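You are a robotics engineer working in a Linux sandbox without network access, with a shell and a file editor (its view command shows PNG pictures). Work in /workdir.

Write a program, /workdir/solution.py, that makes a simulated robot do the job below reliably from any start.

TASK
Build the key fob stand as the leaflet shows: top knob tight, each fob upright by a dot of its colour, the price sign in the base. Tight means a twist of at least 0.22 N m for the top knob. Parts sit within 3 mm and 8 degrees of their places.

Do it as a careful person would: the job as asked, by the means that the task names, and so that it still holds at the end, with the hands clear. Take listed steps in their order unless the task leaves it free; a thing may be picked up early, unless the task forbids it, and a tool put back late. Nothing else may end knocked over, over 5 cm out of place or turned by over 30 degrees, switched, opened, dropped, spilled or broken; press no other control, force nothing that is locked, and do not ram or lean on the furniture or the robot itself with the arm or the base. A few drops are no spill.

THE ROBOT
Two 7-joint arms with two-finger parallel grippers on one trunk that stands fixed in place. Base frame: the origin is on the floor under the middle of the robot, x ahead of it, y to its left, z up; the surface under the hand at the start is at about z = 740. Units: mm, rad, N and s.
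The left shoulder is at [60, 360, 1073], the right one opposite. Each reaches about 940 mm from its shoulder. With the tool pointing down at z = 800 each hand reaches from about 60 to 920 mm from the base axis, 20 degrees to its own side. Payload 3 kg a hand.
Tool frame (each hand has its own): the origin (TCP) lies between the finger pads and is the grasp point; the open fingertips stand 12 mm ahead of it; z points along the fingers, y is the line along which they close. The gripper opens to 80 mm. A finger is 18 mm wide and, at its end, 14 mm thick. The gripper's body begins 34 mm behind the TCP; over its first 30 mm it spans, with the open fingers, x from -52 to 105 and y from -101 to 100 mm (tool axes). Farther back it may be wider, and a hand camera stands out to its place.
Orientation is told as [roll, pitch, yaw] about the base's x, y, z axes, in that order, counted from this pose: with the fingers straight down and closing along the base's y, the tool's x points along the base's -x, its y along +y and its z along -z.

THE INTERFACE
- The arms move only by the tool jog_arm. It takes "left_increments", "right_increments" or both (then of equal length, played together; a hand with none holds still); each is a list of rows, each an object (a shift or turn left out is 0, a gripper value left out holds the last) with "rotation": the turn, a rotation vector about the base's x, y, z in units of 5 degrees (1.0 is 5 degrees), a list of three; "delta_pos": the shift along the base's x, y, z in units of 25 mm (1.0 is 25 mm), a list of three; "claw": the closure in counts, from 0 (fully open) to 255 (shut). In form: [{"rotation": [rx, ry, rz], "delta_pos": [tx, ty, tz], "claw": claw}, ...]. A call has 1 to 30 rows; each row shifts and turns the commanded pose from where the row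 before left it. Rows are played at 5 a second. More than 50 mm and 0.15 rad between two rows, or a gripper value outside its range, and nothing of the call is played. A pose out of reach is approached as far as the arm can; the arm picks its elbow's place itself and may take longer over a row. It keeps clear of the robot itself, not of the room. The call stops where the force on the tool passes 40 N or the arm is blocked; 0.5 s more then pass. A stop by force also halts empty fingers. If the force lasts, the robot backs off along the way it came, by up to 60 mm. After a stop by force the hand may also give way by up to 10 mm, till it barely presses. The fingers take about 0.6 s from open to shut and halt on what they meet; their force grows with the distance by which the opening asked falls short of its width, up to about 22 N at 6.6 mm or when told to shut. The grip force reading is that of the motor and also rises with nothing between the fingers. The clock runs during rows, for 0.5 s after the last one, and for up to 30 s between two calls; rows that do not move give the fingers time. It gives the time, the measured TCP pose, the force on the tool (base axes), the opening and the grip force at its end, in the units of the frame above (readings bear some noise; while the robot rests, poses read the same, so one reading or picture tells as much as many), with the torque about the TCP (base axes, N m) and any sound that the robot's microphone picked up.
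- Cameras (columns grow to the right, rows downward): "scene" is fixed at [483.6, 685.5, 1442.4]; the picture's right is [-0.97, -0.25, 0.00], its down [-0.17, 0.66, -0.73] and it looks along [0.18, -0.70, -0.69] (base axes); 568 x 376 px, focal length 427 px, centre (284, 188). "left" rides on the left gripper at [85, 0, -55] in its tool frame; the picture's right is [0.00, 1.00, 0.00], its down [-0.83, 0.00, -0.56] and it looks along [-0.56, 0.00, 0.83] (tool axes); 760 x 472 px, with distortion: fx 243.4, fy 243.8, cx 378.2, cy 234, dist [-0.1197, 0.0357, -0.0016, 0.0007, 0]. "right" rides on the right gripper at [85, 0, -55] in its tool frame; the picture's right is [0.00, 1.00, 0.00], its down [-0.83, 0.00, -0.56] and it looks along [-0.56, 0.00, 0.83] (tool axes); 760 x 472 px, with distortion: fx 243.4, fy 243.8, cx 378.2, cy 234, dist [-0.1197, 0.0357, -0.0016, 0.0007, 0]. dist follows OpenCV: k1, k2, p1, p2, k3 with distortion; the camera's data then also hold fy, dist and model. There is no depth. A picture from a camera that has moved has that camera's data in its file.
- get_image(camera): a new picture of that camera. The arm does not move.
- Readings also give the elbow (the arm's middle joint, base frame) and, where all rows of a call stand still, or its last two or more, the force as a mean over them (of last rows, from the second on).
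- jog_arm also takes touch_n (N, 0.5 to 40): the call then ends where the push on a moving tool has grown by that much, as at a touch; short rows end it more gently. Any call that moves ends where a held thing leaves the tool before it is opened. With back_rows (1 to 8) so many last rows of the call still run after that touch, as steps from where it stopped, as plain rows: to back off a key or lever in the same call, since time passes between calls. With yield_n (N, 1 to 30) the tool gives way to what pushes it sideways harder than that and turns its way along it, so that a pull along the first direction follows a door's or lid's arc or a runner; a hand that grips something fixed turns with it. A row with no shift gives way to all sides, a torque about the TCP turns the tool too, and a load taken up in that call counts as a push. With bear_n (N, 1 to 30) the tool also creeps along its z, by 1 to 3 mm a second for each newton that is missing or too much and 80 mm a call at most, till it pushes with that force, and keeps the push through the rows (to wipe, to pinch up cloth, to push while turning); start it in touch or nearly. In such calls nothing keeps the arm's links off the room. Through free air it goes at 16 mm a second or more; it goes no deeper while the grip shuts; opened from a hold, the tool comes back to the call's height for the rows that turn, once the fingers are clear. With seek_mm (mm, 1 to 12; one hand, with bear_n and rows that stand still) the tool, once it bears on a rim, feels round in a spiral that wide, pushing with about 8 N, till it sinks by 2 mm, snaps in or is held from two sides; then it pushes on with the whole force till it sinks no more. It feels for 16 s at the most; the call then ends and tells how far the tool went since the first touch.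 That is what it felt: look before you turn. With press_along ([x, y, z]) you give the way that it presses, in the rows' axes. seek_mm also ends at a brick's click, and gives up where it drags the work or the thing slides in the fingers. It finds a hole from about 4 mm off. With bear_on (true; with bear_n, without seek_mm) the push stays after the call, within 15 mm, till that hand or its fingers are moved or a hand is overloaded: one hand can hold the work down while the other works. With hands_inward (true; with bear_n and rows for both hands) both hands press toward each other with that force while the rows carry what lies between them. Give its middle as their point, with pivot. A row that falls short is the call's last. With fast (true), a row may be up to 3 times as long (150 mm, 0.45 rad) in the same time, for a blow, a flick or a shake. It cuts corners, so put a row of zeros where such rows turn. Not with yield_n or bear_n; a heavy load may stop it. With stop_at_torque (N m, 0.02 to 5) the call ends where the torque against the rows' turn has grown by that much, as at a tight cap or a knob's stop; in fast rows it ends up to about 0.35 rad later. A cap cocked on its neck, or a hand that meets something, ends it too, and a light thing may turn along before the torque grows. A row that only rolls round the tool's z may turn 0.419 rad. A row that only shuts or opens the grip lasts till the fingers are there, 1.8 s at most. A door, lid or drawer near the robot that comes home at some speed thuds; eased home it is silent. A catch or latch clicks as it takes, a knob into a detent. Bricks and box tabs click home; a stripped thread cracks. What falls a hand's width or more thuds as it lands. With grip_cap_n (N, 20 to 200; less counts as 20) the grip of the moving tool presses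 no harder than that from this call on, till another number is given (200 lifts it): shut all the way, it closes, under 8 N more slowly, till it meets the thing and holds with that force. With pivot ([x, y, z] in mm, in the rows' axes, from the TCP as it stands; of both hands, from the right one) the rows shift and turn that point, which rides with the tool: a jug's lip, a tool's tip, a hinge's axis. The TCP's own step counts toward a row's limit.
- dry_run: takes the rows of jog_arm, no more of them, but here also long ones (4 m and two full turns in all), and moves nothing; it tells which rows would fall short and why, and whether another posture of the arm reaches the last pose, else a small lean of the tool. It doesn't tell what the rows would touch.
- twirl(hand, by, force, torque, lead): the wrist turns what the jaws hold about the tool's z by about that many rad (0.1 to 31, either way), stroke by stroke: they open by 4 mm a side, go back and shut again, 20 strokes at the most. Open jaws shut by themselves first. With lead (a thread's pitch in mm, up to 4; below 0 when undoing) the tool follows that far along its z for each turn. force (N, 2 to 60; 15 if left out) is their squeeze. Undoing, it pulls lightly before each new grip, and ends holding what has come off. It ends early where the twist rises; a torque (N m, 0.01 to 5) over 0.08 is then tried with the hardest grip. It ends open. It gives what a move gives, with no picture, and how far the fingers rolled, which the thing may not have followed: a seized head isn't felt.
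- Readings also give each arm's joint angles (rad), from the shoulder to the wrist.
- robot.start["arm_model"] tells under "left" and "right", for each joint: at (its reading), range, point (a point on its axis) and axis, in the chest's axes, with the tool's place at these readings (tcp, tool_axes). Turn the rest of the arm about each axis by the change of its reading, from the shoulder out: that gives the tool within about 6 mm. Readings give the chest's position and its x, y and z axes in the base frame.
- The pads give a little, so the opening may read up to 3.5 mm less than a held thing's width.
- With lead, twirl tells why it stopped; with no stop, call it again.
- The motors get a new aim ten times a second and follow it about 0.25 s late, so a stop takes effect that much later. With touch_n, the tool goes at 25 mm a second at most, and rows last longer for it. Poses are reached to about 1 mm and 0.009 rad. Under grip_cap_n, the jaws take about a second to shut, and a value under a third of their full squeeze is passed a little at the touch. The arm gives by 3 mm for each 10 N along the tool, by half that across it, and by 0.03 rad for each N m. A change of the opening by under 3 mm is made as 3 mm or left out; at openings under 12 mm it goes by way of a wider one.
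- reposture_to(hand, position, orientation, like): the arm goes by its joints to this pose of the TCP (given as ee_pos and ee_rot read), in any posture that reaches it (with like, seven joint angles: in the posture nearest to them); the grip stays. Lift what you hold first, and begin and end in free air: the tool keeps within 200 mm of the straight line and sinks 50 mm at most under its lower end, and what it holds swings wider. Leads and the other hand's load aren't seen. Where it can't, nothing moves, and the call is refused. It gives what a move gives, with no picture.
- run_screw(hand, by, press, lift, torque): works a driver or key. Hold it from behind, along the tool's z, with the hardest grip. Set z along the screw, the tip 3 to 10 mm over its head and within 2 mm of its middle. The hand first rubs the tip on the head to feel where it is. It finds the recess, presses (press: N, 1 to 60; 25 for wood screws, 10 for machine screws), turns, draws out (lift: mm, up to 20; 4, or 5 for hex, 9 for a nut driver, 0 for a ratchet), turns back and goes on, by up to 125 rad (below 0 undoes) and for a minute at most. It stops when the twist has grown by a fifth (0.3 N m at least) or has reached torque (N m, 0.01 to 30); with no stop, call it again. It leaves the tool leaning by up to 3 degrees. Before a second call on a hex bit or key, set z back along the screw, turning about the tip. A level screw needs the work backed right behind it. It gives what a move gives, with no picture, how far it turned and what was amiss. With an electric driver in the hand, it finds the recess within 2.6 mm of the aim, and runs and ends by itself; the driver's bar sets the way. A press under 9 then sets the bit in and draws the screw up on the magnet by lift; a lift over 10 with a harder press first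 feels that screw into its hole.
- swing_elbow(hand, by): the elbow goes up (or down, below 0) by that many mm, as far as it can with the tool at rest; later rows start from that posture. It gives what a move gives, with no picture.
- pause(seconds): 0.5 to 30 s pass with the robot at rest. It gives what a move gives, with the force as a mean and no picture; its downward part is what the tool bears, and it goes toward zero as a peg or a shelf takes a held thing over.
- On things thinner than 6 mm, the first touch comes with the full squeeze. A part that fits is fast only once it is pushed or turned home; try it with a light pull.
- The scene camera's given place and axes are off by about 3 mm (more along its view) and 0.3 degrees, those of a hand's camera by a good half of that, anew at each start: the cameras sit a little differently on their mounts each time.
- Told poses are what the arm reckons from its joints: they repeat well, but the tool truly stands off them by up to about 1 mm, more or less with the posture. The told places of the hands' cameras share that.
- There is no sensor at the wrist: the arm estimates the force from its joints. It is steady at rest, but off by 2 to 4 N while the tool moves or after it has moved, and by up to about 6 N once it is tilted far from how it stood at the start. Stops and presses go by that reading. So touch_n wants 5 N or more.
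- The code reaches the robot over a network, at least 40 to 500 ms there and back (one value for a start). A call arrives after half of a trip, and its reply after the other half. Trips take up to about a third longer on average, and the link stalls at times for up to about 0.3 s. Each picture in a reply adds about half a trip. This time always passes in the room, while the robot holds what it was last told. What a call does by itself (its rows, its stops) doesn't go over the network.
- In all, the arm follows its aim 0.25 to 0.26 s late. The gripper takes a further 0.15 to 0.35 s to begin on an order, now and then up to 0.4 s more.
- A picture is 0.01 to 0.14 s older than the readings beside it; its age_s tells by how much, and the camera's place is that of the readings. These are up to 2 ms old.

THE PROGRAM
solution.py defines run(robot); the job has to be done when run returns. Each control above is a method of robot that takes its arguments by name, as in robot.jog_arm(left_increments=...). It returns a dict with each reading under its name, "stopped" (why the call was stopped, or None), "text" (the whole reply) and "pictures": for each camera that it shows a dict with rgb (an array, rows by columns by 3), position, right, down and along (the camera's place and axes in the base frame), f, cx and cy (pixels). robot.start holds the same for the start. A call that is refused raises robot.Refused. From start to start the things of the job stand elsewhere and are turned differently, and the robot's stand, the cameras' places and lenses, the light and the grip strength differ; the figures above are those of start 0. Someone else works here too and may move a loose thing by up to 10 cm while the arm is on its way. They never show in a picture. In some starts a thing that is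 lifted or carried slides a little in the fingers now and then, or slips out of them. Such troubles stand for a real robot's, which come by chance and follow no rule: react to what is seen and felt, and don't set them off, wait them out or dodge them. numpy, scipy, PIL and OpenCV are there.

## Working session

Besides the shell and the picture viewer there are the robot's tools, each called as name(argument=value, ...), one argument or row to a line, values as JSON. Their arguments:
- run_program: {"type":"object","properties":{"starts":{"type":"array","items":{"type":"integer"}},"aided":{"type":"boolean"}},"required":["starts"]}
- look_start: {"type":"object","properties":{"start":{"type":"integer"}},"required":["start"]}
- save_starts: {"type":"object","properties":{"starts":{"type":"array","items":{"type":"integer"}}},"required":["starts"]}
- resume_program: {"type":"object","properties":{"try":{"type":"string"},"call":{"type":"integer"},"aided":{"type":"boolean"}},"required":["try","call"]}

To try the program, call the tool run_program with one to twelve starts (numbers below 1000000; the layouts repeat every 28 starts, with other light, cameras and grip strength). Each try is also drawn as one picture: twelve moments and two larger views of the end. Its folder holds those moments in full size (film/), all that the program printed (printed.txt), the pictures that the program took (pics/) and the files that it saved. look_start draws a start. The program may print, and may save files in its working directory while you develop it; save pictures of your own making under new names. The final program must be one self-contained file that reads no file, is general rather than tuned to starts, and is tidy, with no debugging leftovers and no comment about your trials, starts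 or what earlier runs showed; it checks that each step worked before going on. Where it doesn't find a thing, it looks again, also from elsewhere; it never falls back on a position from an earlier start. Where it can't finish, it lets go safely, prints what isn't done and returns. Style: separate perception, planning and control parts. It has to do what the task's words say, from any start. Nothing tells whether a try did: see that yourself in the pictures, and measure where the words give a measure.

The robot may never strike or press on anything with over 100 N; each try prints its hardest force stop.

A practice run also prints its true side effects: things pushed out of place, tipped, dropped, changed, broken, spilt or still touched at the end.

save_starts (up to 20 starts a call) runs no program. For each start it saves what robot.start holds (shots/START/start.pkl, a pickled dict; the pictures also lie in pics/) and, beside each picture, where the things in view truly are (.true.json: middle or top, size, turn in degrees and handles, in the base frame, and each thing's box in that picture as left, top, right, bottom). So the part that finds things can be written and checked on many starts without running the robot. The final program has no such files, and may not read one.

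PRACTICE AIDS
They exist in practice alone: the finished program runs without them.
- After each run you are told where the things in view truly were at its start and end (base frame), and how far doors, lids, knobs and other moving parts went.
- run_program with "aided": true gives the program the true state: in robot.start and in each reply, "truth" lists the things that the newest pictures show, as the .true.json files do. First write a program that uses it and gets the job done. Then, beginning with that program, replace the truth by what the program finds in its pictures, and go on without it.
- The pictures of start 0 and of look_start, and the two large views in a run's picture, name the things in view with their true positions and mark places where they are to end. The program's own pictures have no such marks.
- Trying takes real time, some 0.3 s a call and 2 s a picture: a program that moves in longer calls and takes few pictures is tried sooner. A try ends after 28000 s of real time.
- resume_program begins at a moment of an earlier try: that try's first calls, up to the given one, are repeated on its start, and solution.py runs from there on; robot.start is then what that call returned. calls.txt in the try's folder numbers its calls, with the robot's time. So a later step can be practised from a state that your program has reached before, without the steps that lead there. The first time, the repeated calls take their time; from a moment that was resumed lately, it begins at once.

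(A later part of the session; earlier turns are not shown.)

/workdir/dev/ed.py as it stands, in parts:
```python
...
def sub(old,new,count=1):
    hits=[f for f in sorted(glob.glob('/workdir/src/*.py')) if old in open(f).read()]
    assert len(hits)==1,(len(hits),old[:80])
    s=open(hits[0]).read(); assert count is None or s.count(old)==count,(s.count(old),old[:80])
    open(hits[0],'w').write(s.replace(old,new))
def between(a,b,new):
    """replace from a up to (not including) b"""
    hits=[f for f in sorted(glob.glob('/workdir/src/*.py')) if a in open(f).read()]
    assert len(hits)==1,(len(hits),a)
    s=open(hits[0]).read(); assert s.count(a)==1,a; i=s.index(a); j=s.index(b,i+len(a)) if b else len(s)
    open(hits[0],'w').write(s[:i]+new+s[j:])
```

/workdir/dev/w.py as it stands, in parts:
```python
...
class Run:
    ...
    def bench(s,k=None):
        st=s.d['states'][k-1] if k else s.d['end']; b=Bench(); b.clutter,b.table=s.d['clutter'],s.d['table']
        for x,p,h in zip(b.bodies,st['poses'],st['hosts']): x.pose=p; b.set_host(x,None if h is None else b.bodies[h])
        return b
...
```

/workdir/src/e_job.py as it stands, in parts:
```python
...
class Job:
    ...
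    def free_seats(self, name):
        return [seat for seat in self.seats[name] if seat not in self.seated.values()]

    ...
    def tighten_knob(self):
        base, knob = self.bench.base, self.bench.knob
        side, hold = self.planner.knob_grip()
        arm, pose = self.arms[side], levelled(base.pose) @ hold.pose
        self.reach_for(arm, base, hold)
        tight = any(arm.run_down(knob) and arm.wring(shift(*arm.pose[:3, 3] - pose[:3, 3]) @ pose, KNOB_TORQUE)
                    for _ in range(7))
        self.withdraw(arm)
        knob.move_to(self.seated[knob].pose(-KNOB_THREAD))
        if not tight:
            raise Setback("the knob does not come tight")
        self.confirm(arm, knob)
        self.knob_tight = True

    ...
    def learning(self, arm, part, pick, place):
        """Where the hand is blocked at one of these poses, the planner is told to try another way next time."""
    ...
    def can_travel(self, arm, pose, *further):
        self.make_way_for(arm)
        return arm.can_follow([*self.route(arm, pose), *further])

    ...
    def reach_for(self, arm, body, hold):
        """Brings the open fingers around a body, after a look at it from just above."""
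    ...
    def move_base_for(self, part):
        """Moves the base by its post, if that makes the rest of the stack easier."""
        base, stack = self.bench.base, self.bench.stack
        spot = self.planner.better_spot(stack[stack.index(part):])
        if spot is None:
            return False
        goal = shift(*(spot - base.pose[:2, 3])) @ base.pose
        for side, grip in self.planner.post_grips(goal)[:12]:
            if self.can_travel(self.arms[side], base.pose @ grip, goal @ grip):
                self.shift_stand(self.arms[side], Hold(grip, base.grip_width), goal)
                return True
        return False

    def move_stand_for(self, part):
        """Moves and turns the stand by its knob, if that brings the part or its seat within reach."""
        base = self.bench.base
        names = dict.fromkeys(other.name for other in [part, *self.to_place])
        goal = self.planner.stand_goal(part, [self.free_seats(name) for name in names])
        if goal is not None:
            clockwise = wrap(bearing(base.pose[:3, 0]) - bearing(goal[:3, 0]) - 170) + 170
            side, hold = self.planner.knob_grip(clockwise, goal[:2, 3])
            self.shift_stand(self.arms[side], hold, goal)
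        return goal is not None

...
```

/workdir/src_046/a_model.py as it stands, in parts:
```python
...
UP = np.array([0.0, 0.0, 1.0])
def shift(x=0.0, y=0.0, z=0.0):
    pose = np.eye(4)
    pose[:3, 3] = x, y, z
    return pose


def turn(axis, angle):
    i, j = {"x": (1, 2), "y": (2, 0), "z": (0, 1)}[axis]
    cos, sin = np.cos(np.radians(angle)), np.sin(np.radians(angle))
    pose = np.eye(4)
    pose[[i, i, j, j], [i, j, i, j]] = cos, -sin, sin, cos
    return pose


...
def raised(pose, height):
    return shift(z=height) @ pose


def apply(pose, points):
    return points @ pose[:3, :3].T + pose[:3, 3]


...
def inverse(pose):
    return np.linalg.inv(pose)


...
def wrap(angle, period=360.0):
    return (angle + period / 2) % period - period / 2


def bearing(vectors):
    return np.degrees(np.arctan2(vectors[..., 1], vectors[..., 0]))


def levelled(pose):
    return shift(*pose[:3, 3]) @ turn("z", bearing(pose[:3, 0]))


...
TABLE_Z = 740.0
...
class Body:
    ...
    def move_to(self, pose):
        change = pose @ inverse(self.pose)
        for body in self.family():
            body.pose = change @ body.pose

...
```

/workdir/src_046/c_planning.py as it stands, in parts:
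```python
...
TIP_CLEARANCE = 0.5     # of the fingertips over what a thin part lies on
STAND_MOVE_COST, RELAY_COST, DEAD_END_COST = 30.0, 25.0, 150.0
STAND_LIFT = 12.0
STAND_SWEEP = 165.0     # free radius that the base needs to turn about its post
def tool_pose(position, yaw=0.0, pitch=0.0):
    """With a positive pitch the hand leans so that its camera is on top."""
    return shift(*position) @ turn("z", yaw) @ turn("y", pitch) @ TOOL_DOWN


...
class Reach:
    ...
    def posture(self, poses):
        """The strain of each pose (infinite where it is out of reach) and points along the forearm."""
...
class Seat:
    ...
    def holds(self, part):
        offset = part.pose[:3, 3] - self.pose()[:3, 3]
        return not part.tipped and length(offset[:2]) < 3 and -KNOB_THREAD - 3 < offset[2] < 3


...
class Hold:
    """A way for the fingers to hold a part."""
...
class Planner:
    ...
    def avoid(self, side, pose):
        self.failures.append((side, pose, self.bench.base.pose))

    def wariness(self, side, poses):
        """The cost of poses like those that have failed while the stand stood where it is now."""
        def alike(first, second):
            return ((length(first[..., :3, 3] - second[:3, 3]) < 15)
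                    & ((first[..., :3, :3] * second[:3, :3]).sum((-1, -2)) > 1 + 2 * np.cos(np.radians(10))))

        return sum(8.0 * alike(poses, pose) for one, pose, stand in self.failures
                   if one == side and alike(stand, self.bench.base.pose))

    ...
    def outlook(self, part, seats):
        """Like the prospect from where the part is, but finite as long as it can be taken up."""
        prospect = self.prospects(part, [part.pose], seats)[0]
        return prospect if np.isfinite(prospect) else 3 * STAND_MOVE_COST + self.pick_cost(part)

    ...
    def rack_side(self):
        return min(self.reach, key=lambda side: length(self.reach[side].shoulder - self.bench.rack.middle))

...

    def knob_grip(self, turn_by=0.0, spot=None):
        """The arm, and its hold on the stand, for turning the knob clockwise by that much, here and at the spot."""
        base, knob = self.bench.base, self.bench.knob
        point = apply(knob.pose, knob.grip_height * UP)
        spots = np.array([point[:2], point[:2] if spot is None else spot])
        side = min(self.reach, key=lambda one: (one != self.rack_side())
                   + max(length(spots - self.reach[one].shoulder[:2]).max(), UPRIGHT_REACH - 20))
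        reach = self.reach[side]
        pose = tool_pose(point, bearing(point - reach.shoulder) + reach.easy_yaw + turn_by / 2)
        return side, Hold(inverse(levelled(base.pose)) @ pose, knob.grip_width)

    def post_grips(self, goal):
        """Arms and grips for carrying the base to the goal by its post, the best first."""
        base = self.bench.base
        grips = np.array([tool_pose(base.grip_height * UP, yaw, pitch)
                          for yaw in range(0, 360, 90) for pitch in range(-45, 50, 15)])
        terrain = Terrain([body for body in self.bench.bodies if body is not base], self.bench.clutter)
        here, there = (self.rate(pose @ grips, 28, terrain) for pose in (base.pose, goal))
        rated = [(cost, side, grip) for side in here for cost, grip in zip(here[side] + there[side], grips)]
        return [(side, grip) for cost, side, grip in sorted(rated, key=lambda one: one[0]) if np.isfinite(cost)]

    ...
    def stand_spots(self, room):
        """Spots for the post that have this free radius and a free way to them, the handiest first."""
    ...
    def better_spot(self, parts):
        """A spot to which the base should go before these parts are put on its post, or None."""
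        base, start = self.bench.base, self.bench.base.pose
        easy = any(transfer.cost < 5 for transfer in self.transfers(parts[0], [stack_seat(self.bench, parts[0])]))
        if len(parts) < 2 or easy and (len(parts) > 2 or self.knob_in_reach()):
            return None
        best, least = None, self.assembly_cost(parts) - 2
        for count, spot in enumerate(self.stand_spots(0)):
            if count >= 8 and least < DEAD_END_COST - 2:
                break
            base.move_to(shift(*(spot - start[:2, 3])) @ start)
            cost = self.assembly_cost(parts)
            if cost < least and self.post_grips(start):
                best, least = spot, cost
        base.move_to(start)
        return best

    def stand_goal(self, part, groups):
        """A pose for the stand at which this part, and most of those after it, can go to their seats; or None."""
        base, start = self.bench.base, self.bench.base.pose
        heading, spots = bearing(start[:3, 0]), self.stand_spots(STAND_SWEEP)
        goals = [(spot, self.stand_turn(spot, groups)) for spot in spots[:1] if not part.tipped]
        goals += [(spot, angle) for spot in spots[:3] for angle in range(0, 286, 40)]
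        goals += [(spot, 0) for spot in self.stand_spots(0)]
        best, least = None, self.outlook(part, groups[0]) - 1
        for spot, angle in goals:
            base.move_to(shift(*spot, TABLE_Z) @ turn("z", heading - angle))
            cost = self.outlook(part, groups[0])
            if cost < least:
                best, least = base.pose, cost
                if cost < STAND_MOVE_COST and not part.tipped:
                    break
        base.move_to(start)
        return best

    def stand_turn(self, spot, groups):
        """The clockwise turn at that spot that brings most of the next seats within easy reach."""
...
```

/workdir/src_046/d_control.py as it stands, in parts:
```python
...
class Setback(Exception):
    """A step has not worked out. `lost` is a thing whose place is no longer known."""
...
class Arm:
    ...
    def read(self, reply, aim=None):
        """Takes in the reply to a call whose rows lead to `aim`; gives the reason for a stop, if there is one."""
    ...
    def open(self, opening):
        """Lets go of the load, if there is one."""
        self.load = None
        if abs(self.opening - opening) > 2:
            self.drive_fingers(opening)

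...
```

```bash
cd /workdir && grep -n "stand_goal" runs/047_start117/log.txt | cut -c1-160; cat > tmp/e1.py <<'EOF'
exec(open('/workdir/dev/ed.py').read())
between('''    def knob_grip(self, turn_by''','''    def post_grips''','''    def knob_holds(self, goal, pitches=(0, 20)):
        """Arms and holds for carrying the stand to the goal by its knob, the best first. It turns clockwise."""
        base, knob, rated = self.bench.base, self.bench.knob, []
        point = apply(knob.pose, knob.grip_height * UP)
        clockwise = wrap(bearing(base.pose[:3, 0]) - bearing(goal[:3, 0]) - 170) + 170
        for (side, reach), pitch in itertools.product(self.reach.items(), pitches):
            pose = tool_pose(point, bearing(point - reach.shoulder) + reach.easy_yaw + clockwise / 2, pitch)
            hold = Hold(inverse(levelled(base.pose)) @ pose, knob.grip_width)
            ends = np.array([pose, goal @ hold.pose])
            cost = reach.posture(raised(ends, 30))[0].max() + np.max(self.wariness(side, ends))
            rated.append((cost + pitch / 8 + 0.2 * (side != self.rack_side()), side, hold))
        return [(side, hold) for cost, side, hold in sorted(rated, key=lambda one: one[0]) if cost < WARINESS]

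''')
between('''    def post_grips(self, goal):''','''        base = self.bench.base
        grips = np.array([tool_pose(base.grip''','''    def post_holds(self, goal):
        """Arms and holds for carrying the base to the goal by its post, the best first."""
''')
sub('''        rated = [(cost, side, grip) for side in here for cost, grip in zip(here[side] + there[side], grips)]
        return [(side, grip) for cost, side, grip in sorted''','''        rated = [(cost, side, Hold(grip, base.grip_width))
                 for side in here for cost, grip in zip(here[side] + there[side], grips)]
        return [(side, hold) for cost, side, hold in sorted''')
sub("self.post_grips(start)","self.post_holds(start)")
sub("sum(8.0 * alike(poses, pose)","sum(WARINESS * alike(poses, pose)")
sub("STAND_MOVE_COST, RELAY_COST, DEAD_END_COST = 30.0, 25.0, 150.0","WARINESS, STAND_MOVE_COST, RELAY_COST, DEAD_END_COST = 8.0, 30.0, 25.0, 150.0")
between('''        heading, spots = bearing(start[:3, 0]), self.stand_spots(STAND_SWEEP)''','''            cost = self.outlook(part, groups[0])''','''        spots = sorted(self.stand_spots(STAND_SWEEP),
                       key=lambda spot: not self.knob_holds(shift(*(spot - start[:2, 3])) @ start, (0,)))
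        moves = [(spot, self.stand_turn(spot, groups)) for spot in spots[:1] if not part.tipped]
        moves += [(spot, angle) for spot in spots[:3] for angle in range(0, 286, 40)]
        moves += [(spot, 0) for spot in self.stand_spots(0)]
        goals = [shift(*spot, TABLE_Z) @ turn("z", bearing(start[:3, 0]) - angle) for spot, angle in moves]
        best, least = None, self.outlook(part, groups[0]) - 1
        for goal in list(filter(self.knob_holds, goals)):
            base.move_to(goal)
''')
between('''        side, hold = self.planner.knob_grip()
''','''        arm, pose = self.arms[side], levelled''','''        holds = self.planner.knob_holds(levelled(base.pose), (0,))
        if not holds:
            raise Setback("no arm can turn the knob", base)
        side, hold = holds[0]
''')
between('''        for side, grip in self.planner.post_grips(goal)[:12]:''','''        self.reach_for(arm, base, hold)
        height =''','''        return self.move_stand(goal, self.planner.post_holds(goal))

    def move_stand_for(self, part):
        """Moves and turns the stand by its knob, if that brings the part or its seat within reach."""
        names = dict.fromkeys(other.name for other in [part, *self.to_place])
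        goal = self.planner.stand_goal(part, [self.free_seats(name) for name in names])
        return goal is not None and self.move_stand(goal, self.planner.knob_holds(goal))

    def move_stand(self, goal, holds):
        """Uses the first of these holds that the robot says it can follow, if there is one."""
        for side, hold in holds[:12]:
            arm, pick, place = self.arms[side], levelled(self.bench.base.pose) @ hold.pose, goal @ hold.pose
            if self.can_travel(arm, pick, raised(place, 25)):
                with self.learning(arm, self.bench.base, pick, place):
                    self.shift_stand(arm, hold, goal)
                return True
            self.planner.avoid(side, place)
        return False

    def shift_stand(self, arm, hold, goal):
        """Lifts the stand a little and sets it down at the goal."""
        base = self.bench.base
''')
EOF
python3 tmp/e1.py; python3 dev/lint.py | grep -v "foreign\|\.apply"; grep -n "knob_grip\|post_grips" dev/*.py src/*.py; sed -n '/^def raised/,/^$/p' src/a_model.py; awk '{printf "%s%s", ($1%50==0? " "$1":":""), substr($4,1,1)}' runs/046_start119/calls.txt; echo; sed -n 1,200p dev/mock.py | cut -c1-220
```

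```text
379: 282   682  = stand_goal red fob -> [767.6 -44.2 740.    0.    0.  -70.5]
408: 305   732  = stand_goal red fob -> [773.2 -49.9 740.    0.    0.  -72.8]
510: 373   850  = stand_goal blue fob -> [773.8 -50.  740.    0.    0.  136.6]
661: 480  1042  = stand_goal green fob -> [774.3 -41.8 740.    0.    0.  -13.9]
undefined set()
long []
dev/t10.py:6:        if spot is not None: out.append(f'MOVE {spot-B.base.pose[:2,3]} {len(pl.post_grips())}'); B.base.move_to(shift(*(spot-B.base.pose[:2,3]))@B.base.pose)
def raised(pose, height):
    return shift(z=height) @ pose

jjjjjgjgjgjgjjgjgjgjgjddjjgjjjjjgjjjjjjgddjgjgjjj 50:jjgjjjjjjgddjjgjjjjjgjjjjjjgddjgjjgjjjjjgjjjjjjgdd 100:jgjjjjjgjjjjjjjjjjgddjjgjjjjjgjjjjjjjjgjgjjtttjjjj 150:jjjjjjjjjjjjgddjjgjjjjjgjjjjjjgdjrddjjjjgjjjjjgjjj 200:jjjgdjrddjgjjjjjjgjjjjjjgjjjjjgjjjjjjjjjgdjddjgjjj 250:jjgjjjjjjgdjrddjjjgjjjjjjgjjjjjjgdjrddjjgjjjjjjgjj 300:jjjjgdjrddjgjjjjjjgjjjjjjgdjjrddjgjjjjjgjjjjjjgdjr 350:ddjgjjjjjjgjjjjjjgdjrddjgjjjjjjgjjjjjjgdjjrddjgjjj 400:jjgjjjjjjgdjdddjjgjjjjjgjjjjjjgddjjgjjjjjgjjjjjjjj 450:gdjr
"""mock.py LAYOUTS [slip probability] [seed]: kinematic stand-in for the robot; the belief is the truth."""
import os,sys
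exec(open('/workdir/dev/w.py').read())
from functools import partial
def layout(n):
    if n<12:
        d=pickle.load(open(f'/workdir/data/bench{28+n}.pkl','rb')); b=Bench()
        for x,p in zip(b.bodies,d[0]): x.pose=p
        b.clutter,b.table=d[1],d[2]; return b
    for d in sorted(glob.glob('/workdir/runs/*/states.pkl')):
        name=d.split('/')[-2]
        if int(name.split('start')[1])%28==n and name>'015':
            r=Run(name)
            if len(r.d['states'])>9 and all(x.pose[2,3]>700 for x in r.bench(9).bodies): return r.bench(9)
class Mock:
    class Refused(Exception): pass
    def __init__(s,n,p,seed):
        s.start=pickle.load(open(f'/workdir/shots/{n}/start.pkl','rb')); s.p=p; s.rng=np.random.default_rng(seed*100+n); s.t=0
        s.pose={k:tool_pose(s.start[k+'_ee_pos']) for k in SH}; s.w={k:80. for k in SH}; s.fuse=None; s.hits=[]; s.fallen={}; s.turns=0
    def reply(s,stopped=None):
        d=dict(stopped=stopped,text='',t=s.t)
        for k,T in s.pose.items():
            d.update({k+'_ee_pos':T[:3,3],k+'_ee_rot':Rotation.from_matrix((T@TOOL_DOWN)[:3,:3]).as_euler('xyz'),k+'_width':s.w[k],k+'_wrist_torque':[0,0,s.turns*.05],k+'_contact_force':[0,0,0],k+'_joint angles':[0]*7})
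        return d
    def inside(s,P,bodies):
        out=[]
        for b in bodies:
            if length(P-b.middle).min()>200: continue
            sc=Scene([b]); l=np.abs(np.einsum('sji,spj->spi',sc.axes,P[None]-sc.centres[:,None])); l[sc.round,:,:2]=length(l[sc.round,:,:2])[...,None]
            if (l<sc.half[:,None]-.3).all(2).any(): out.append(b.name)
        return out+['table']*int(P[:,2].min()<TABLE_Z-.3)
    def land(s,b,bench):
        x,y=b.middle[:2]; h=b.surface(8)[:,2].min()-TABLE_Z; T=Terrain(bench.besides(b),bench.clutter)
        for k in range(500):
            att=turn('z',s.rng.uniform(0,360))
            if b.flat or 'sleeve' in b.name and h>50 and s.rng.random()<.7: att=att@turn('y',90)@turn('z',90*(b.flat and s.rng.random()<.1))
            t=replace(b,pose=shift(*(np.r_[x,y]+s.rng.normal(0,20+k/5,2)))@att@shift(z=-b.height/2)); P=t.surface(6); H=T.depth(P[:,None]*(1,1,0),0)
            if np.ptp(H)<1 and H.max()<770 and cv2.pointPolygonTest(bench.table,tuple(t.middle[:2]),True)>-15: return raised(t.pose,H.max()-P[:,2].min())
    def jog_arm(s,**k):
        side='left' if 'left_increments' in k else 'right'; job=_S['job']; arm=job.arms[side]; bench=job.bench
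        s.turns=s.turns+1 if 'bear_n' in k else 0
        for row in k[side+'_increments']:
            d,r=np.array(row['delta_pos'])*25,np.array(row['rotation'])*5; s.t+=.2
            if length(d)>50 or length(r)>8.59: raise s.Refused('row too long %s %s'%(d,r))
            T=s.pose[side]; T=shift(*T[:3,3]+d)@motion(np.r_[0,0,0,r])@shift(*-T[:3,3])@T
            fam=arm.load.family() if arm.load else []
            rest=[replace(b,pose=s.fallen[b]) if b in s.fallen else b for b in bench.bodies if b not in fam]
            if 'claw' in row:
                s.w[side]=80*(1-row['claw']/255); s.fuse=None
                if row['claw']==255:
                    P=apply(inverse(T),np.vstack([b.surface(1.5) for b in rest if length(b.middle-T[:3,3])<130])); P=P[(np.abs(P-(0,0,1))<(9,40,11)).all(1)]
                    s.w[side]=np.ptp(P[:,1])-.5 if len(P) else 0.
                    if s.rng.random()<s.p: s.fuse=s.rng.integers(6,30)
            elif 'bear_n' not in k:
                hit=s.inside(apply(T,hand_points(round(s.w[side]+1),6)),rest)
                if hit and 'touch_n' in k: s.pose[side]=raised(T,length(d)/2); return s.reply("touch; row's line "+str(hit))
                if arm.load and 'touch_n' not in k and length(d[:2])>2.5: hit+=['load:'+n for n in s.inside(apply(T@inverse(arm.pose),np.vstack([b.surface(6) for b in fam])),rest)]
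                if hit: s.hits.append((_S['n'],hit[0]))
            s.pose[side]=T
            if s.fuse is not None and arm.load and 'touch_n' not in k:
                s.fuse-=1
                if s.fuse<=0:
                    b=arm.load; b.move_to(T@inverse(arm.grip)); s.fuse=None; s.w[side]=0.
                    s.fallen[b]=raised(b.pose,TABLE_Z-b.pose[2,3]) if b is bench.base else s.land(b,bench); return s.reply('left the tool')
        return s.reply()
    def dry_run(s,**k): return dict(text='ok')
    def twirl(s,**k): return s.reply('torque')
    def reposture_to(s,hand,position,**k): s.pose[hand]=tool_pose(position); return s.reply()
os.makedirs('/workdir/runs_mock',exist_ok=True); os.chdir('/workdir/runs_mock')
def fake_survey(self):
    b=layout(N)
    for x,y in zip(self.bench.bodies,b.bodies): x.pose=y.pose
    self.bench.clutter,self.bench.table=b.clutter,b.table
def fake_search(self,body,views,*a):
    if body.flat and .3<abs(body.pose[2,0])<.45: M.fallen[body]=M.land(body,self)
    if body in M.fallen:
        pose=M.fallen.pop(body)
        if body in self.parts: pose,host=self.resting(body,righted(body,pose),0); self.set_host(body,host)
        body.move_to(pose)
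    return True
Job.survey=fake_survey; Bench.search=fake_search; Arm.look=lambda s:None; Bench.refine=lambda *a:True; Bench.sits=lambda *a:True; Bench.grip_seen=lambda s,p,v,g:g
Bench.missing=lambda *a:[]
exec(open('/workdir/dev/trace.py').read())
if __name__=='__main__':
  for N in eval('np.r_[%s]'%sys.argv[1]):
    if layout(N) is None: continue
    M=Mock(N,float(sys.argv[2]) if len(sys.argv)>2 else 0,int(sys.argv[3]) if len(sys.argv)>3 else 0)
    os.makedirs(f'/workdir/runs/mock{N}',exist_ok=True); _log=open(f'/workdir/runs/mock{N}/log.txt','w'); _S.update(n=0,depth=0); said=[]; t0=time.time()
    def print(x):
        L('PRINT',x); said.append(x)
        if x.startswith('Trying again, as no arm'): raise Setback('dead end')
    try: _run(_Spy(M))
    except Exception: builtins.print(traceback.format_exc()[-600:])
    b=_S['job'].bench; pickle.dump(dict(states=[],clutter=b.clutter,table=b.table,end=_state()),open(f'/workdir/runs/mock{N}/states.pkl','wb'))
    txt=open(_log.name).read()
    builtins.print(N,'%.0fs'%(time.time()-t0),'slips',txt.count('has slipped'),'relays',txt.count(' relay'),'stand',txt.count('> shift_stand'),'hits',sorted(set(M.hits))[:5],[x[:70] for x in dict.fromkeys(said) if 'slipp
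```

```bash
cd /workdir && ls && python3 dev/lint.py && wc -l src/*
```

```text
data
dev
pics
runs
runs_mock
shots
solution.py
src
src_028
src_031
src_041
src_044
src_046
start0
tmp
ARITY 1078 lean_of(poses).apply(unit((flange - self.shoulder) * (1, 1, 0)))
ARITY 1105 lean.inv().apply(-pose[:3, 0])
undefined set()
foreign attributes Refused T __annotations__ accumulate all any append argmax argmin as_matrix as_rotvec astype copy default_rng extend fromkeys get inv items join max min permutation pop ravel repeat reshape reverse shape solve sum svd tolist transpose
long []
   376 src/a_model.py
   616 src/b_perception.py
   734 src/c_planning.py
   186 src/d_control.py
   447 src/e_job.py
  2359 total
```

```bash
cd /workdir && cat src/e_job.py
```

```text
# =============================================================================
# The job
# =============================================================================

PATIENCE = 14           # steps in a row that may seat nothing
KNOB_TORQUE = 0.45      # N m
SURVEY_SPOTS = {"left": ((540, 170), (700, 130), (740, 400), (540, 470)),
                "right": ((540, -130), (700, -70), (740, -330), (540, -430))}
# Where to feel for a hole, in mm along the part's own axes. Each round begins with a fresh look.
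PECKS = (((0, 0), (1, 0), (-1, 0), (0, 0.9), (0, -0.9)),
         ((0, 0), (1.8, 0), (-1.8, 0), (0.9, 0.9), (-0.9, -0.9)),
         ((0, 0), (-0.9, 0.9), (0.9, -0.9), (2.7, 0), (-2.7, 0)))


class Job:
    def __init__(self, robot):
        self.arms = {side: Arm(robot, side) for side in ("left", "right")}
        self.bench = Bench()
        self.planner = Planner(self.bench, {side: arm.shoulder for side, arm in self.arms.items()})
        self.seats = all_seats(self.bench)
        self.seated = {}        # the parts that are in place, each with its seat
        self.lost = []          # things that have to be looked for
        self.found = []         # things that have been looked for since the last part was seated
        self.ways_back = {}     # how to put back each part that has been taken up
        self.knob_tight = False

    @property
    def to_place(self):
        return [part for part in self.bench.parts if part not in self.seated]

    def free_seats(self, name):
        return [seat for seat in self.seats[name] if seat not in self.seated.values()]

    # ---- the steps of the leaflet ----

    def build(self):
        self.survey()
        most, idle = 0, 0
        while self.to_place:
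            try:
                self.recover()
                self.next_step()
            except Setback as setback:
                print(f"Trying again, as {setback}.")
                self.note_lost(setback.lost)
            most, idle = (len(self.seated), 0) if len(self.seated) > most else (most, idle + 1)
            if idle > PATIENCE:
                raise Setback("the work does not get on")

    def next_step(self):
        if self.bench.knob in self.seated and not self.knob_tight:
            return self.tighten_knob()
        for name in dict.fromkeys(part.name for part in self.to_place):
            parts = sorted((part for part in self.to_place if part.name == name), key=lambda part: not part.tipped)
            on_post = parts[0] in self.bench.stack
            actions = [self.bring, self.move_base_for if on_post else self.move_stand_for]
            if on_post and not parts[0].tipped:
                actions.reverse()
            if "tier" in name:
                actions += [self.right_tier, self.drag_tier]
            if any(action(part) for action, part in itertools.product(actions, parts)):
                return
            if on_post:
                break
        if self.to_place:
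            raise Setback(f"no arm can take the {self.to_place[0].name} to its place", self.to_place[0])

    def bring(self, part):
        """Takes a part to its seat or to a better place on the table, if an arm can."""
        seats, on_edge = self.free_seats(part.name), "tier" in part.name and 48 < tilt(part.pose) < 132
        transfer = (on_edge and self.choose(self.planner.letdowns(part))
                    or self.choose(self.planner.transfers(part, seats))
                    or self.choose(self.planner.relays(part, seats)))
        if transfer:
            with self.learning(self.arms[transfer.side], part, transfer.pick_pose(), transfer.place_pose()):
                self.carry_out(self.arms[transfer.side], transfer)
        return bool(transfer)

    def tighten_knob(self):
        base, knob = self.bench.base, self.bench.knob
        holds = self.planner.knob_holds(levelled(base.pose), (0,))
        if not holds:
            raise Setback("no arm can turn the knob", base)
        side, hold = holds[0]
        arm, pose = self.arms[side], levelled(base.pose) @ hold.pose
        self.reach_for(arm, base, hold)
        tight = any(arm.run_down(knob) and arm.wring(shift(*arm.pose[:3, 3] - pose[:3, 3]) @ pose, KNOB_TORQUE)
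                    for _ in range(7))
        self.withdraw(arm)
        knob.move_to(self.seated[knob].pose(-KNOB_THREAD))
        if not tight:
            raise Setback("the knob does not come tight")
        self.confirm(arm, knob)
        self.knob_tight = True

    # ---- looking ----

    def survey(self):
        for height in (325, 290, 360):
            views = []
            for side, arm in self.arms.items():
                self.overhead(arm, tool_pose((*arm.pose[:2, 3], TABLE_Z + height)))
                self.overhead(arm, arm.rest_pose)
            for side, arm in self.arms.items():
                shots = []
                for spot in SURVEY_SPOTS[side]:
                    self.overhead(arm, tool_pose((*spot, TABLE_Z + height)))
                    shots.append(arm.picture())
                self.overhead(arm, arm.rest_pose)
                arm.camera.calibrate(shots)
                views += [arm.camera.view(*shot) for shot in shots]
            missing = self.bench.survey(views)
            if not missing:
                return
        raise Setback("these are not to be seen: " + ", ".join(thing.name for thing in missing))

    def views_of(self, point, above):
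        """Pictures of a point from one side after the other."""
        sides = sorted(self.arms, key=lambda side: length(self.arms[side].shoulder - point))
        for side, aside in itertools.product(sides, (0, 60, -60, 120, -120)):
            arm, pose = self.arms[side], self.planner.viewpoint(side, point, aside, 30, above)
            if self.can_travel(arm, pose):
                self.travel(arm, pose)
                arm.open(80)
                yield arm.look()

    def find(self, body):
        """Looks for a body around the place where it last was, and then from close by."""
        views, around = [], np.r_[body.middle[:2], TABLE_Z]
        for view in self.views_of(around, 170):
            views.append(view)
            if len(views) >= 2 and self.bench.search(body, views, around, 200 + 40 * len(views)):
                closer = list(itertools.islice(self.views_of(body.middle, 90), 3)) if body.tipped else []
                if not closer or self.bench.search(body, closer, body.middle, 60):
                    return
        raise Setback(f"the {body.name} is not to be seen")

    def measure(self, arm, body):
        """Measures a body from where the hand is."""
        view, whole = arm.look(), self.bench.whole_of(body)
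        if not self.bench.refine(whole, [view]):
            raise Setback(f"the {whole.name} is not where it was", whole)
        # What sits on another thing may be hidden by its neighbours; it is known well enough from that thing.
        if body is not whole and not self.bench.refine(body, [view]) and body.tipped:
            raise Setback(f"the {body.name} is not where it was", body)
        return view

    def confirm(self, arm, part):
        """Makes sure that a part sits where it was put."""
        if part in self.bench.stack:
            self.travel(arm, self.planner.viewpoint(arm.side, part.middle))
        views = itertools.chain([arm.look()], itertools.islice(self.views_of(part.middle, 120), 2))
        if not any(self.bench.sits(part, view) for view in views):
            raise Setback(f"the {part.name} does not sit in its place", part)

    # ---- after a setback ----

    @contextmanager
    def learning(self, arm, part, pick, place):
        """Where the hand is blocked at one of these poses, the planner is told to try another way next time."""
        try:
            yield
        except Setback as setback:
            if isinstance(setback, Blocked):
                self.planner.avoid(arm.side, place if arm.load else pick)
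            setback.lost = setback.lost or part
            raise

    def note_lost(self, body):
        for one in (self.bench.whole_of(body), body) if body else ():
            if one not in self.lost:
                self.lost.append(one)

    def recover(self):
        self.free_hands()
        while self.lost:
            body = self.lost[0]
            self.find(body)
            self.found.append(self.lost.pop(0))
            self.seated.pop(body, None)
            for seat in self.free_seats(body.name) if body in self.bench.parts else ():
                if seat.holds(body):
                    self.seated[body] = seat
                    self.bench.set_host(body, seat.host)
            if "tier" in body.name and body.tipped:
                self.find(self.bench.base)      # a falling tier is heavy enough to shift it
        self.knob_tight &= self.bench.knob in self.seated

    def free_hands(self):
        """Puts what a hand holds back where it came from or, failing that, on a free spot."""
        for arm in self.arms.values():
            transfer = self.ways_back.pop(arm.load, None)
            if arm.load in self.bench.parts and not transfer:
                self.note_lost(arm.load)
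                transfer = self.planner.way_down(arm.side, arm.load, Hold(arm.grip, round(arm.load_width)))
            if transfer:
                with self.learning(arm, arm.load, arm.aim, transfer.place_pose()):
                    arm.follow(self.planner.carry_route(transfer, arm.aim))
                    self.insert(arm, transfer)
        self.lower_loads()

    def lower_loads(self):
        """Sets what a hand holds straight down on whatever is under it."""
        for arm in self.arms.values():
            if arm.load:
                self.note_lost(arm.load)
                arm.feel(raised(arm.aim, TABLE_Z - 4 - arm.load.surface(8)[:, 2].min()), 4, 14)
                arm.open(min(arm.opening + FINGER_ROOM, 80))
                self.withdraw(arm)

    # ---- moving about ----

    def overhead(self, arm, pose):
        if not arm.is_at(pose):
            arm.move([pose])

    def route(self, arm, pose):
        return self.planner.route(arm.side, arm.aim, pose, arm.opening)

    def make_way_for(self, arm):
        """Sends the other arm to rest, and this one too if it has got into an awkward posture."""
        for other in sorted(self.arms.values(), key=lambda other: other is arm):
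            if other is not arm or other.swivel > 55 or other.bent_over:
                self.send_to_rest(other)

    def send_to_rest(self, arm):
        """With its wrist bent over backwards, an arm has to go to some other pose high up, and on by its joints."""
        detours = [tool_pose((*spot, arm.rest_pose[2, 3]), 0, pitch)
                   for pitch in (-60, -45, 0) for spot in (arm.pose[:2, 3], *SURVEY_SPOTS[arm.side])]
        ways = (self.route(arm, pose) for pose in [arm.rest_pose, *detours])
        way = [] if arm.is_at(arm.rest_pose) else next(filter(arm.can_follow, ways), None)
        if way is None:
            arm.struggle_up()
        else:
            arm.move(way)
        if arm.swivel > 22 or not arm.is_at(arm.rest_pose):
            arm.unwind()

    def travel(self, arm, pose):
        self.make_way_for(arm)
        arm.move(self.route(arm, pose))

    def can_travel(self, arm, pose, *further):
        self.make_way_for(arm)
        return arm.can_follow([*self.route(arm, pose), *further])

    def withdraw(self, arm):
        arm.move([self.planner.hover(arm.aim, round(arm.opening))], 15)

    # ---- handling the parts ----

    def choose(self, transfers):
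        """The first of these transfers that the robot says it can follow."""
        for transfer in transfers[:12]:
            arm, pick, place = self.arms[transfer.side], transfer.pick_pose(), transfer.place_pose()
            way = self.planner.carry_route(transfer, raised(pick, self.planner.lift(transfer.part)))
            if self.can_travel(arm, pick) and self.can_travel(arm, pick, *way, place, raised(place, 55)):
                return transfer
        return None

    def carry_out(self, arm, transfer):
        part, seat = transfer.part, transfer.seat
        if transfer.hides_seat:
            self.travel(arm, transfer.ready_pose())
            self.measure(arm, seat.host)
        self.reach_for(arm, part, transfer.hold)
        self.deliver(arm, transfer)
        if seat.host:
            self.confirm(arm, part)
            self.seated[part], self.found = seat, []
        elif not seat.steady:
            self.note_lost(part)

    def deliver(self, arm, transfer):
        """Shuts the fingers on the part, takes it to its seat and leaves it there."""
        part = transfer.part
        lifted = raised(arm.aim, self.planner.lift(part))
        way = self.planner.carry_route(transfer, lifted)
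        self.ways_back[part] = self.planner.way_back(transfer)
        arm.grasp(part, transfer.hold)
        self.bench.set_host(part, None)
        arm.move([lifted], 6)
        arm.follow(way)
        self.insert(arm, transfer)

    def reach_for(self, arm, body, hold):
        """Brings the open fingers around a body, after a look at it from just above."""
        self.travel(arm, self.planner.hover(body.pose @ hold.pose, hold.opening))
        arm.open(hold.opening)
        gone = [part for part in self.bench.missing(self.measure(arm, body)) if part not in self.found]
        if gone:
            raise Setback(f"the {gone[0].name} has been moved", gone[0])
        pose = (body.pose if body.tipped else levelled(body.pose)) @ hold.pose
        arm.move([raised(pose, arm.aim[2, 3] - pose[2, 3])])
        if hold.shallow:
            left = arm.feel(raised(pose, -3), 1.5) - 3
            body.move_to(raised(body.pose, left + TIP_CLEARANCE))
            arm.move([raised(arm.aim, TIP_CLEARANCE)])
        else:
            left = arm.feel(pose, 5, 9)
        if left > 3:
            self.withdraw(arm)
            raise Blocked(f"something is in the way of the fingers at the {body.name}", body)

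    def take_aim(self, arm, transfer):
        """Measures the seat, if the load leaves it in view, and how the load sits in the fingers."""
        part = transfer.part
        view = arm.look() if transfer.hides_seat else self.measure(arm, transfer.seat.host)
        grip = self.bench.grip_seen(part, view, arm.grip)
        if grip is None:
            self.ways_back.pop(part, None)
            raise Setback(f"the {part.name} has shifted in the fingers")
        arm.carry(part, grip)

    def engage(self, arm, transfer):
        """Lowers the load, feeling about for the hole if need be; gives the tool's pose for the seated part."""
        seat = transfer.seat
        for pecks in PECKS:
            if seat.host:
                self.take_aim(arm, transfer)
            ready, rim = arm.aim, 0.0
            for peck in pecks:
                seated = seat.pose() @ transfer.twin @ shift(*peck) @ arm.grip
                arm.move([raised(seated, arm.aim[2, 3] - seated[2, 3])])
                left = arm.feel(raised(seated, seat.entry - 12 if seat.slides else -3),
                                1.5 if transfer.hold.shallow else 3)
                if left < max(7, min(rim - 3, 11)) or not seat.entry:
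                    return seated
                rim = left
                arm.play([raised(arm.aim, 4)])
            arm.move([ready], 6)
        raise Blocked(f"the {transfer.part.name} does not go into its place", transfer.part)

    def insert(self, arm, transfer):
        """Sets the load in its seat and lets go."""
        part, seat = transfer.part, transfer.seat
        seated = self.engage(arm, transfer)
        if seat.slides:
            arm.feel(raised(seated, transfer.drop), 5, 9)
        arm.open(transfer.hold.opening)
        arm.follow(arm.path(seat.way_out, 5))
        part.move_to(righted(part, seat.pose() @ transfer.twin))
        self.bench.set_host(part, seat.host)
        self.withdraw(arm)

    # ---- tiers whose hubs are out of reach ----

    def drag_tier(self, tier):
        """Presses the shut fingers on a tier and pulls it to a better place, if there is one."""
        for side, hold, pull in self.planner.drags(tier, self.free_seats(tier.name))[:12]:
            arm, press = self.arms[side], tier.pose @ hold.pose
            if self.can_travel(arm, press, shift(*pull) @ press):
                with self.learning(arm, tier, press, press):
                    self.reach_for(arm, tier, hold)
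                self.note_lost(tier)
                tier.move_to(shift(*pull) @ tier.pose)
                arm.wipe(pull)
                self.withdraw(arm)
                return True
        return False

    def right_tier(self, tier):
        """Turns a tier over where it lies, if it is upside down and there is room."""
        for _, side, up, down in self.planner.turnovers(tier)[:60:3] if tier.overturned else ():
            arm, way = self.arms[side], up.low_way() + up.steep_way()[-1:] + down.low_way()[::-1]
            if self.can_travel(arm, *way):
                with self.learning(arm, tier, way[0], way[-1]):
                    self.reach_for(arm, tier, Hold(inverse(tier.pose) @ way[0], 80, shallow=True))
                    self.note_lost(tier)
                    self.turn_over(arm, tier, up, down)
                return True
        return False

    def turn_over(self, arm, tier, up, down):
        """Stands a tier on its edge, takes a deeper hold of it, and lets it down on its other face."""
        rim, steep_way = Hold(down.grip(4), DISC_THICKNESS), up.steep_way()
        transfer = Transfer(0, arm.side, tier, down.deep_hold(), down.seat(), np.eye(4))
        arm.follow(arm.path([raised(pose, 1) for pose in up.low_way()], 5))
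        tier.move_to(arm.pose @ inverse(rim.pose))
        arm.grasp(tier, rim)
        arm.follow(arm.path(steep_way, 8))
        arm.open(DISC_THICKNESS + 6)
        arm.feel(transfer.pick_pose(), 4)
        self.deliver(arm, transfer)

    # ---- handling the stand ----

    def move_base_for(self, part):
        """Moves the base by its post, if that makes the rest of the stack easier."""
        base, stack = self.bench.base, self.bench.stack
        spot = self.planner.better_spot(stack[stack.index(part):])
        if spot is None:
            return False
        goal = shift(*(spot - base.pose[:2, 3])) @ base.pose
        return self.move_stand(goal, self.planner.post_holds(goal))

    def move_stand_for(self, part):
        """Moves and turns the stand by its knob, if that brings the part or its seat within reach."""
        names = dict.fromkeys(other.name for other in [part, *self.to_place])
        goal = self.planner.stand_goal(part, [self.free_seats(name) for name in names])
        return goal is not None and self.move_stand(goal, self.planner.knob_holds(goal))

    def move_stand(self, goal, holds):
        """Uses the first of these holds that the robot says it can follow, if there is one."""
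        for side, hold in holds[:12]:
            arm, pick, place = self.arms[side], levelled(self.bench.base.pose) @ hold.pose, goal @ hold.pose
            if self.can_travel(arm, pick, raised(place, 25)):
                with self.learning(arm, self.bench.base, pick, place):
                    self.shift_stand(arm, hold, goal)
                return True
            self.planner.avoid(side, place)
        return False

    def shift_stand(self, arm, hold, goal):
        """Lifts the stand a little and sets it down at the goal."""
        base = self.bench.base
        self.reach_for(arm, base, hold)
        height = arm.pose[2, 3]
        arm.grasp(base, hold)
        end = goal @ arm.grip
        end = raised(end, height - end[2, 3])
        arm.move([raised(arm.aim, STAND_LIFT + 3), raised(end, STAND_LIFT + 3)], 10, 5)
        arm.feel(raised(end, -3), 3, 14)
        arm.open(hold.opening)
        base.move_to(goal)
        self.withdraw(arm)
        self.travel(arm, self.planner.viewpoint(arm.side, base.middle))
        self.measure(arm, base)

    def finish(self):
        """Lets go of everything and takes the hands clear."""
        for step in (self.free_hands, self.lower_loads, *[lambda: self.make_way_for(None)] * 2):
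            try:
                step()
            except Setback as setback:
                print(f"On the way out, {setback}.")


def run(robot):
    job = Job(robot)
    try:
        job.build()
    except Setback as setback:
        print(f"Stopped, as {setback}.")
    job.finish()
    undone = [f"{part.name} not in place" for part in job.to_place] + ["knob not tight"] * (not job.knob_tight)
    print("Not done: " + ", ".join(undone) + "." if undone else "The key fob stand is built.")
```

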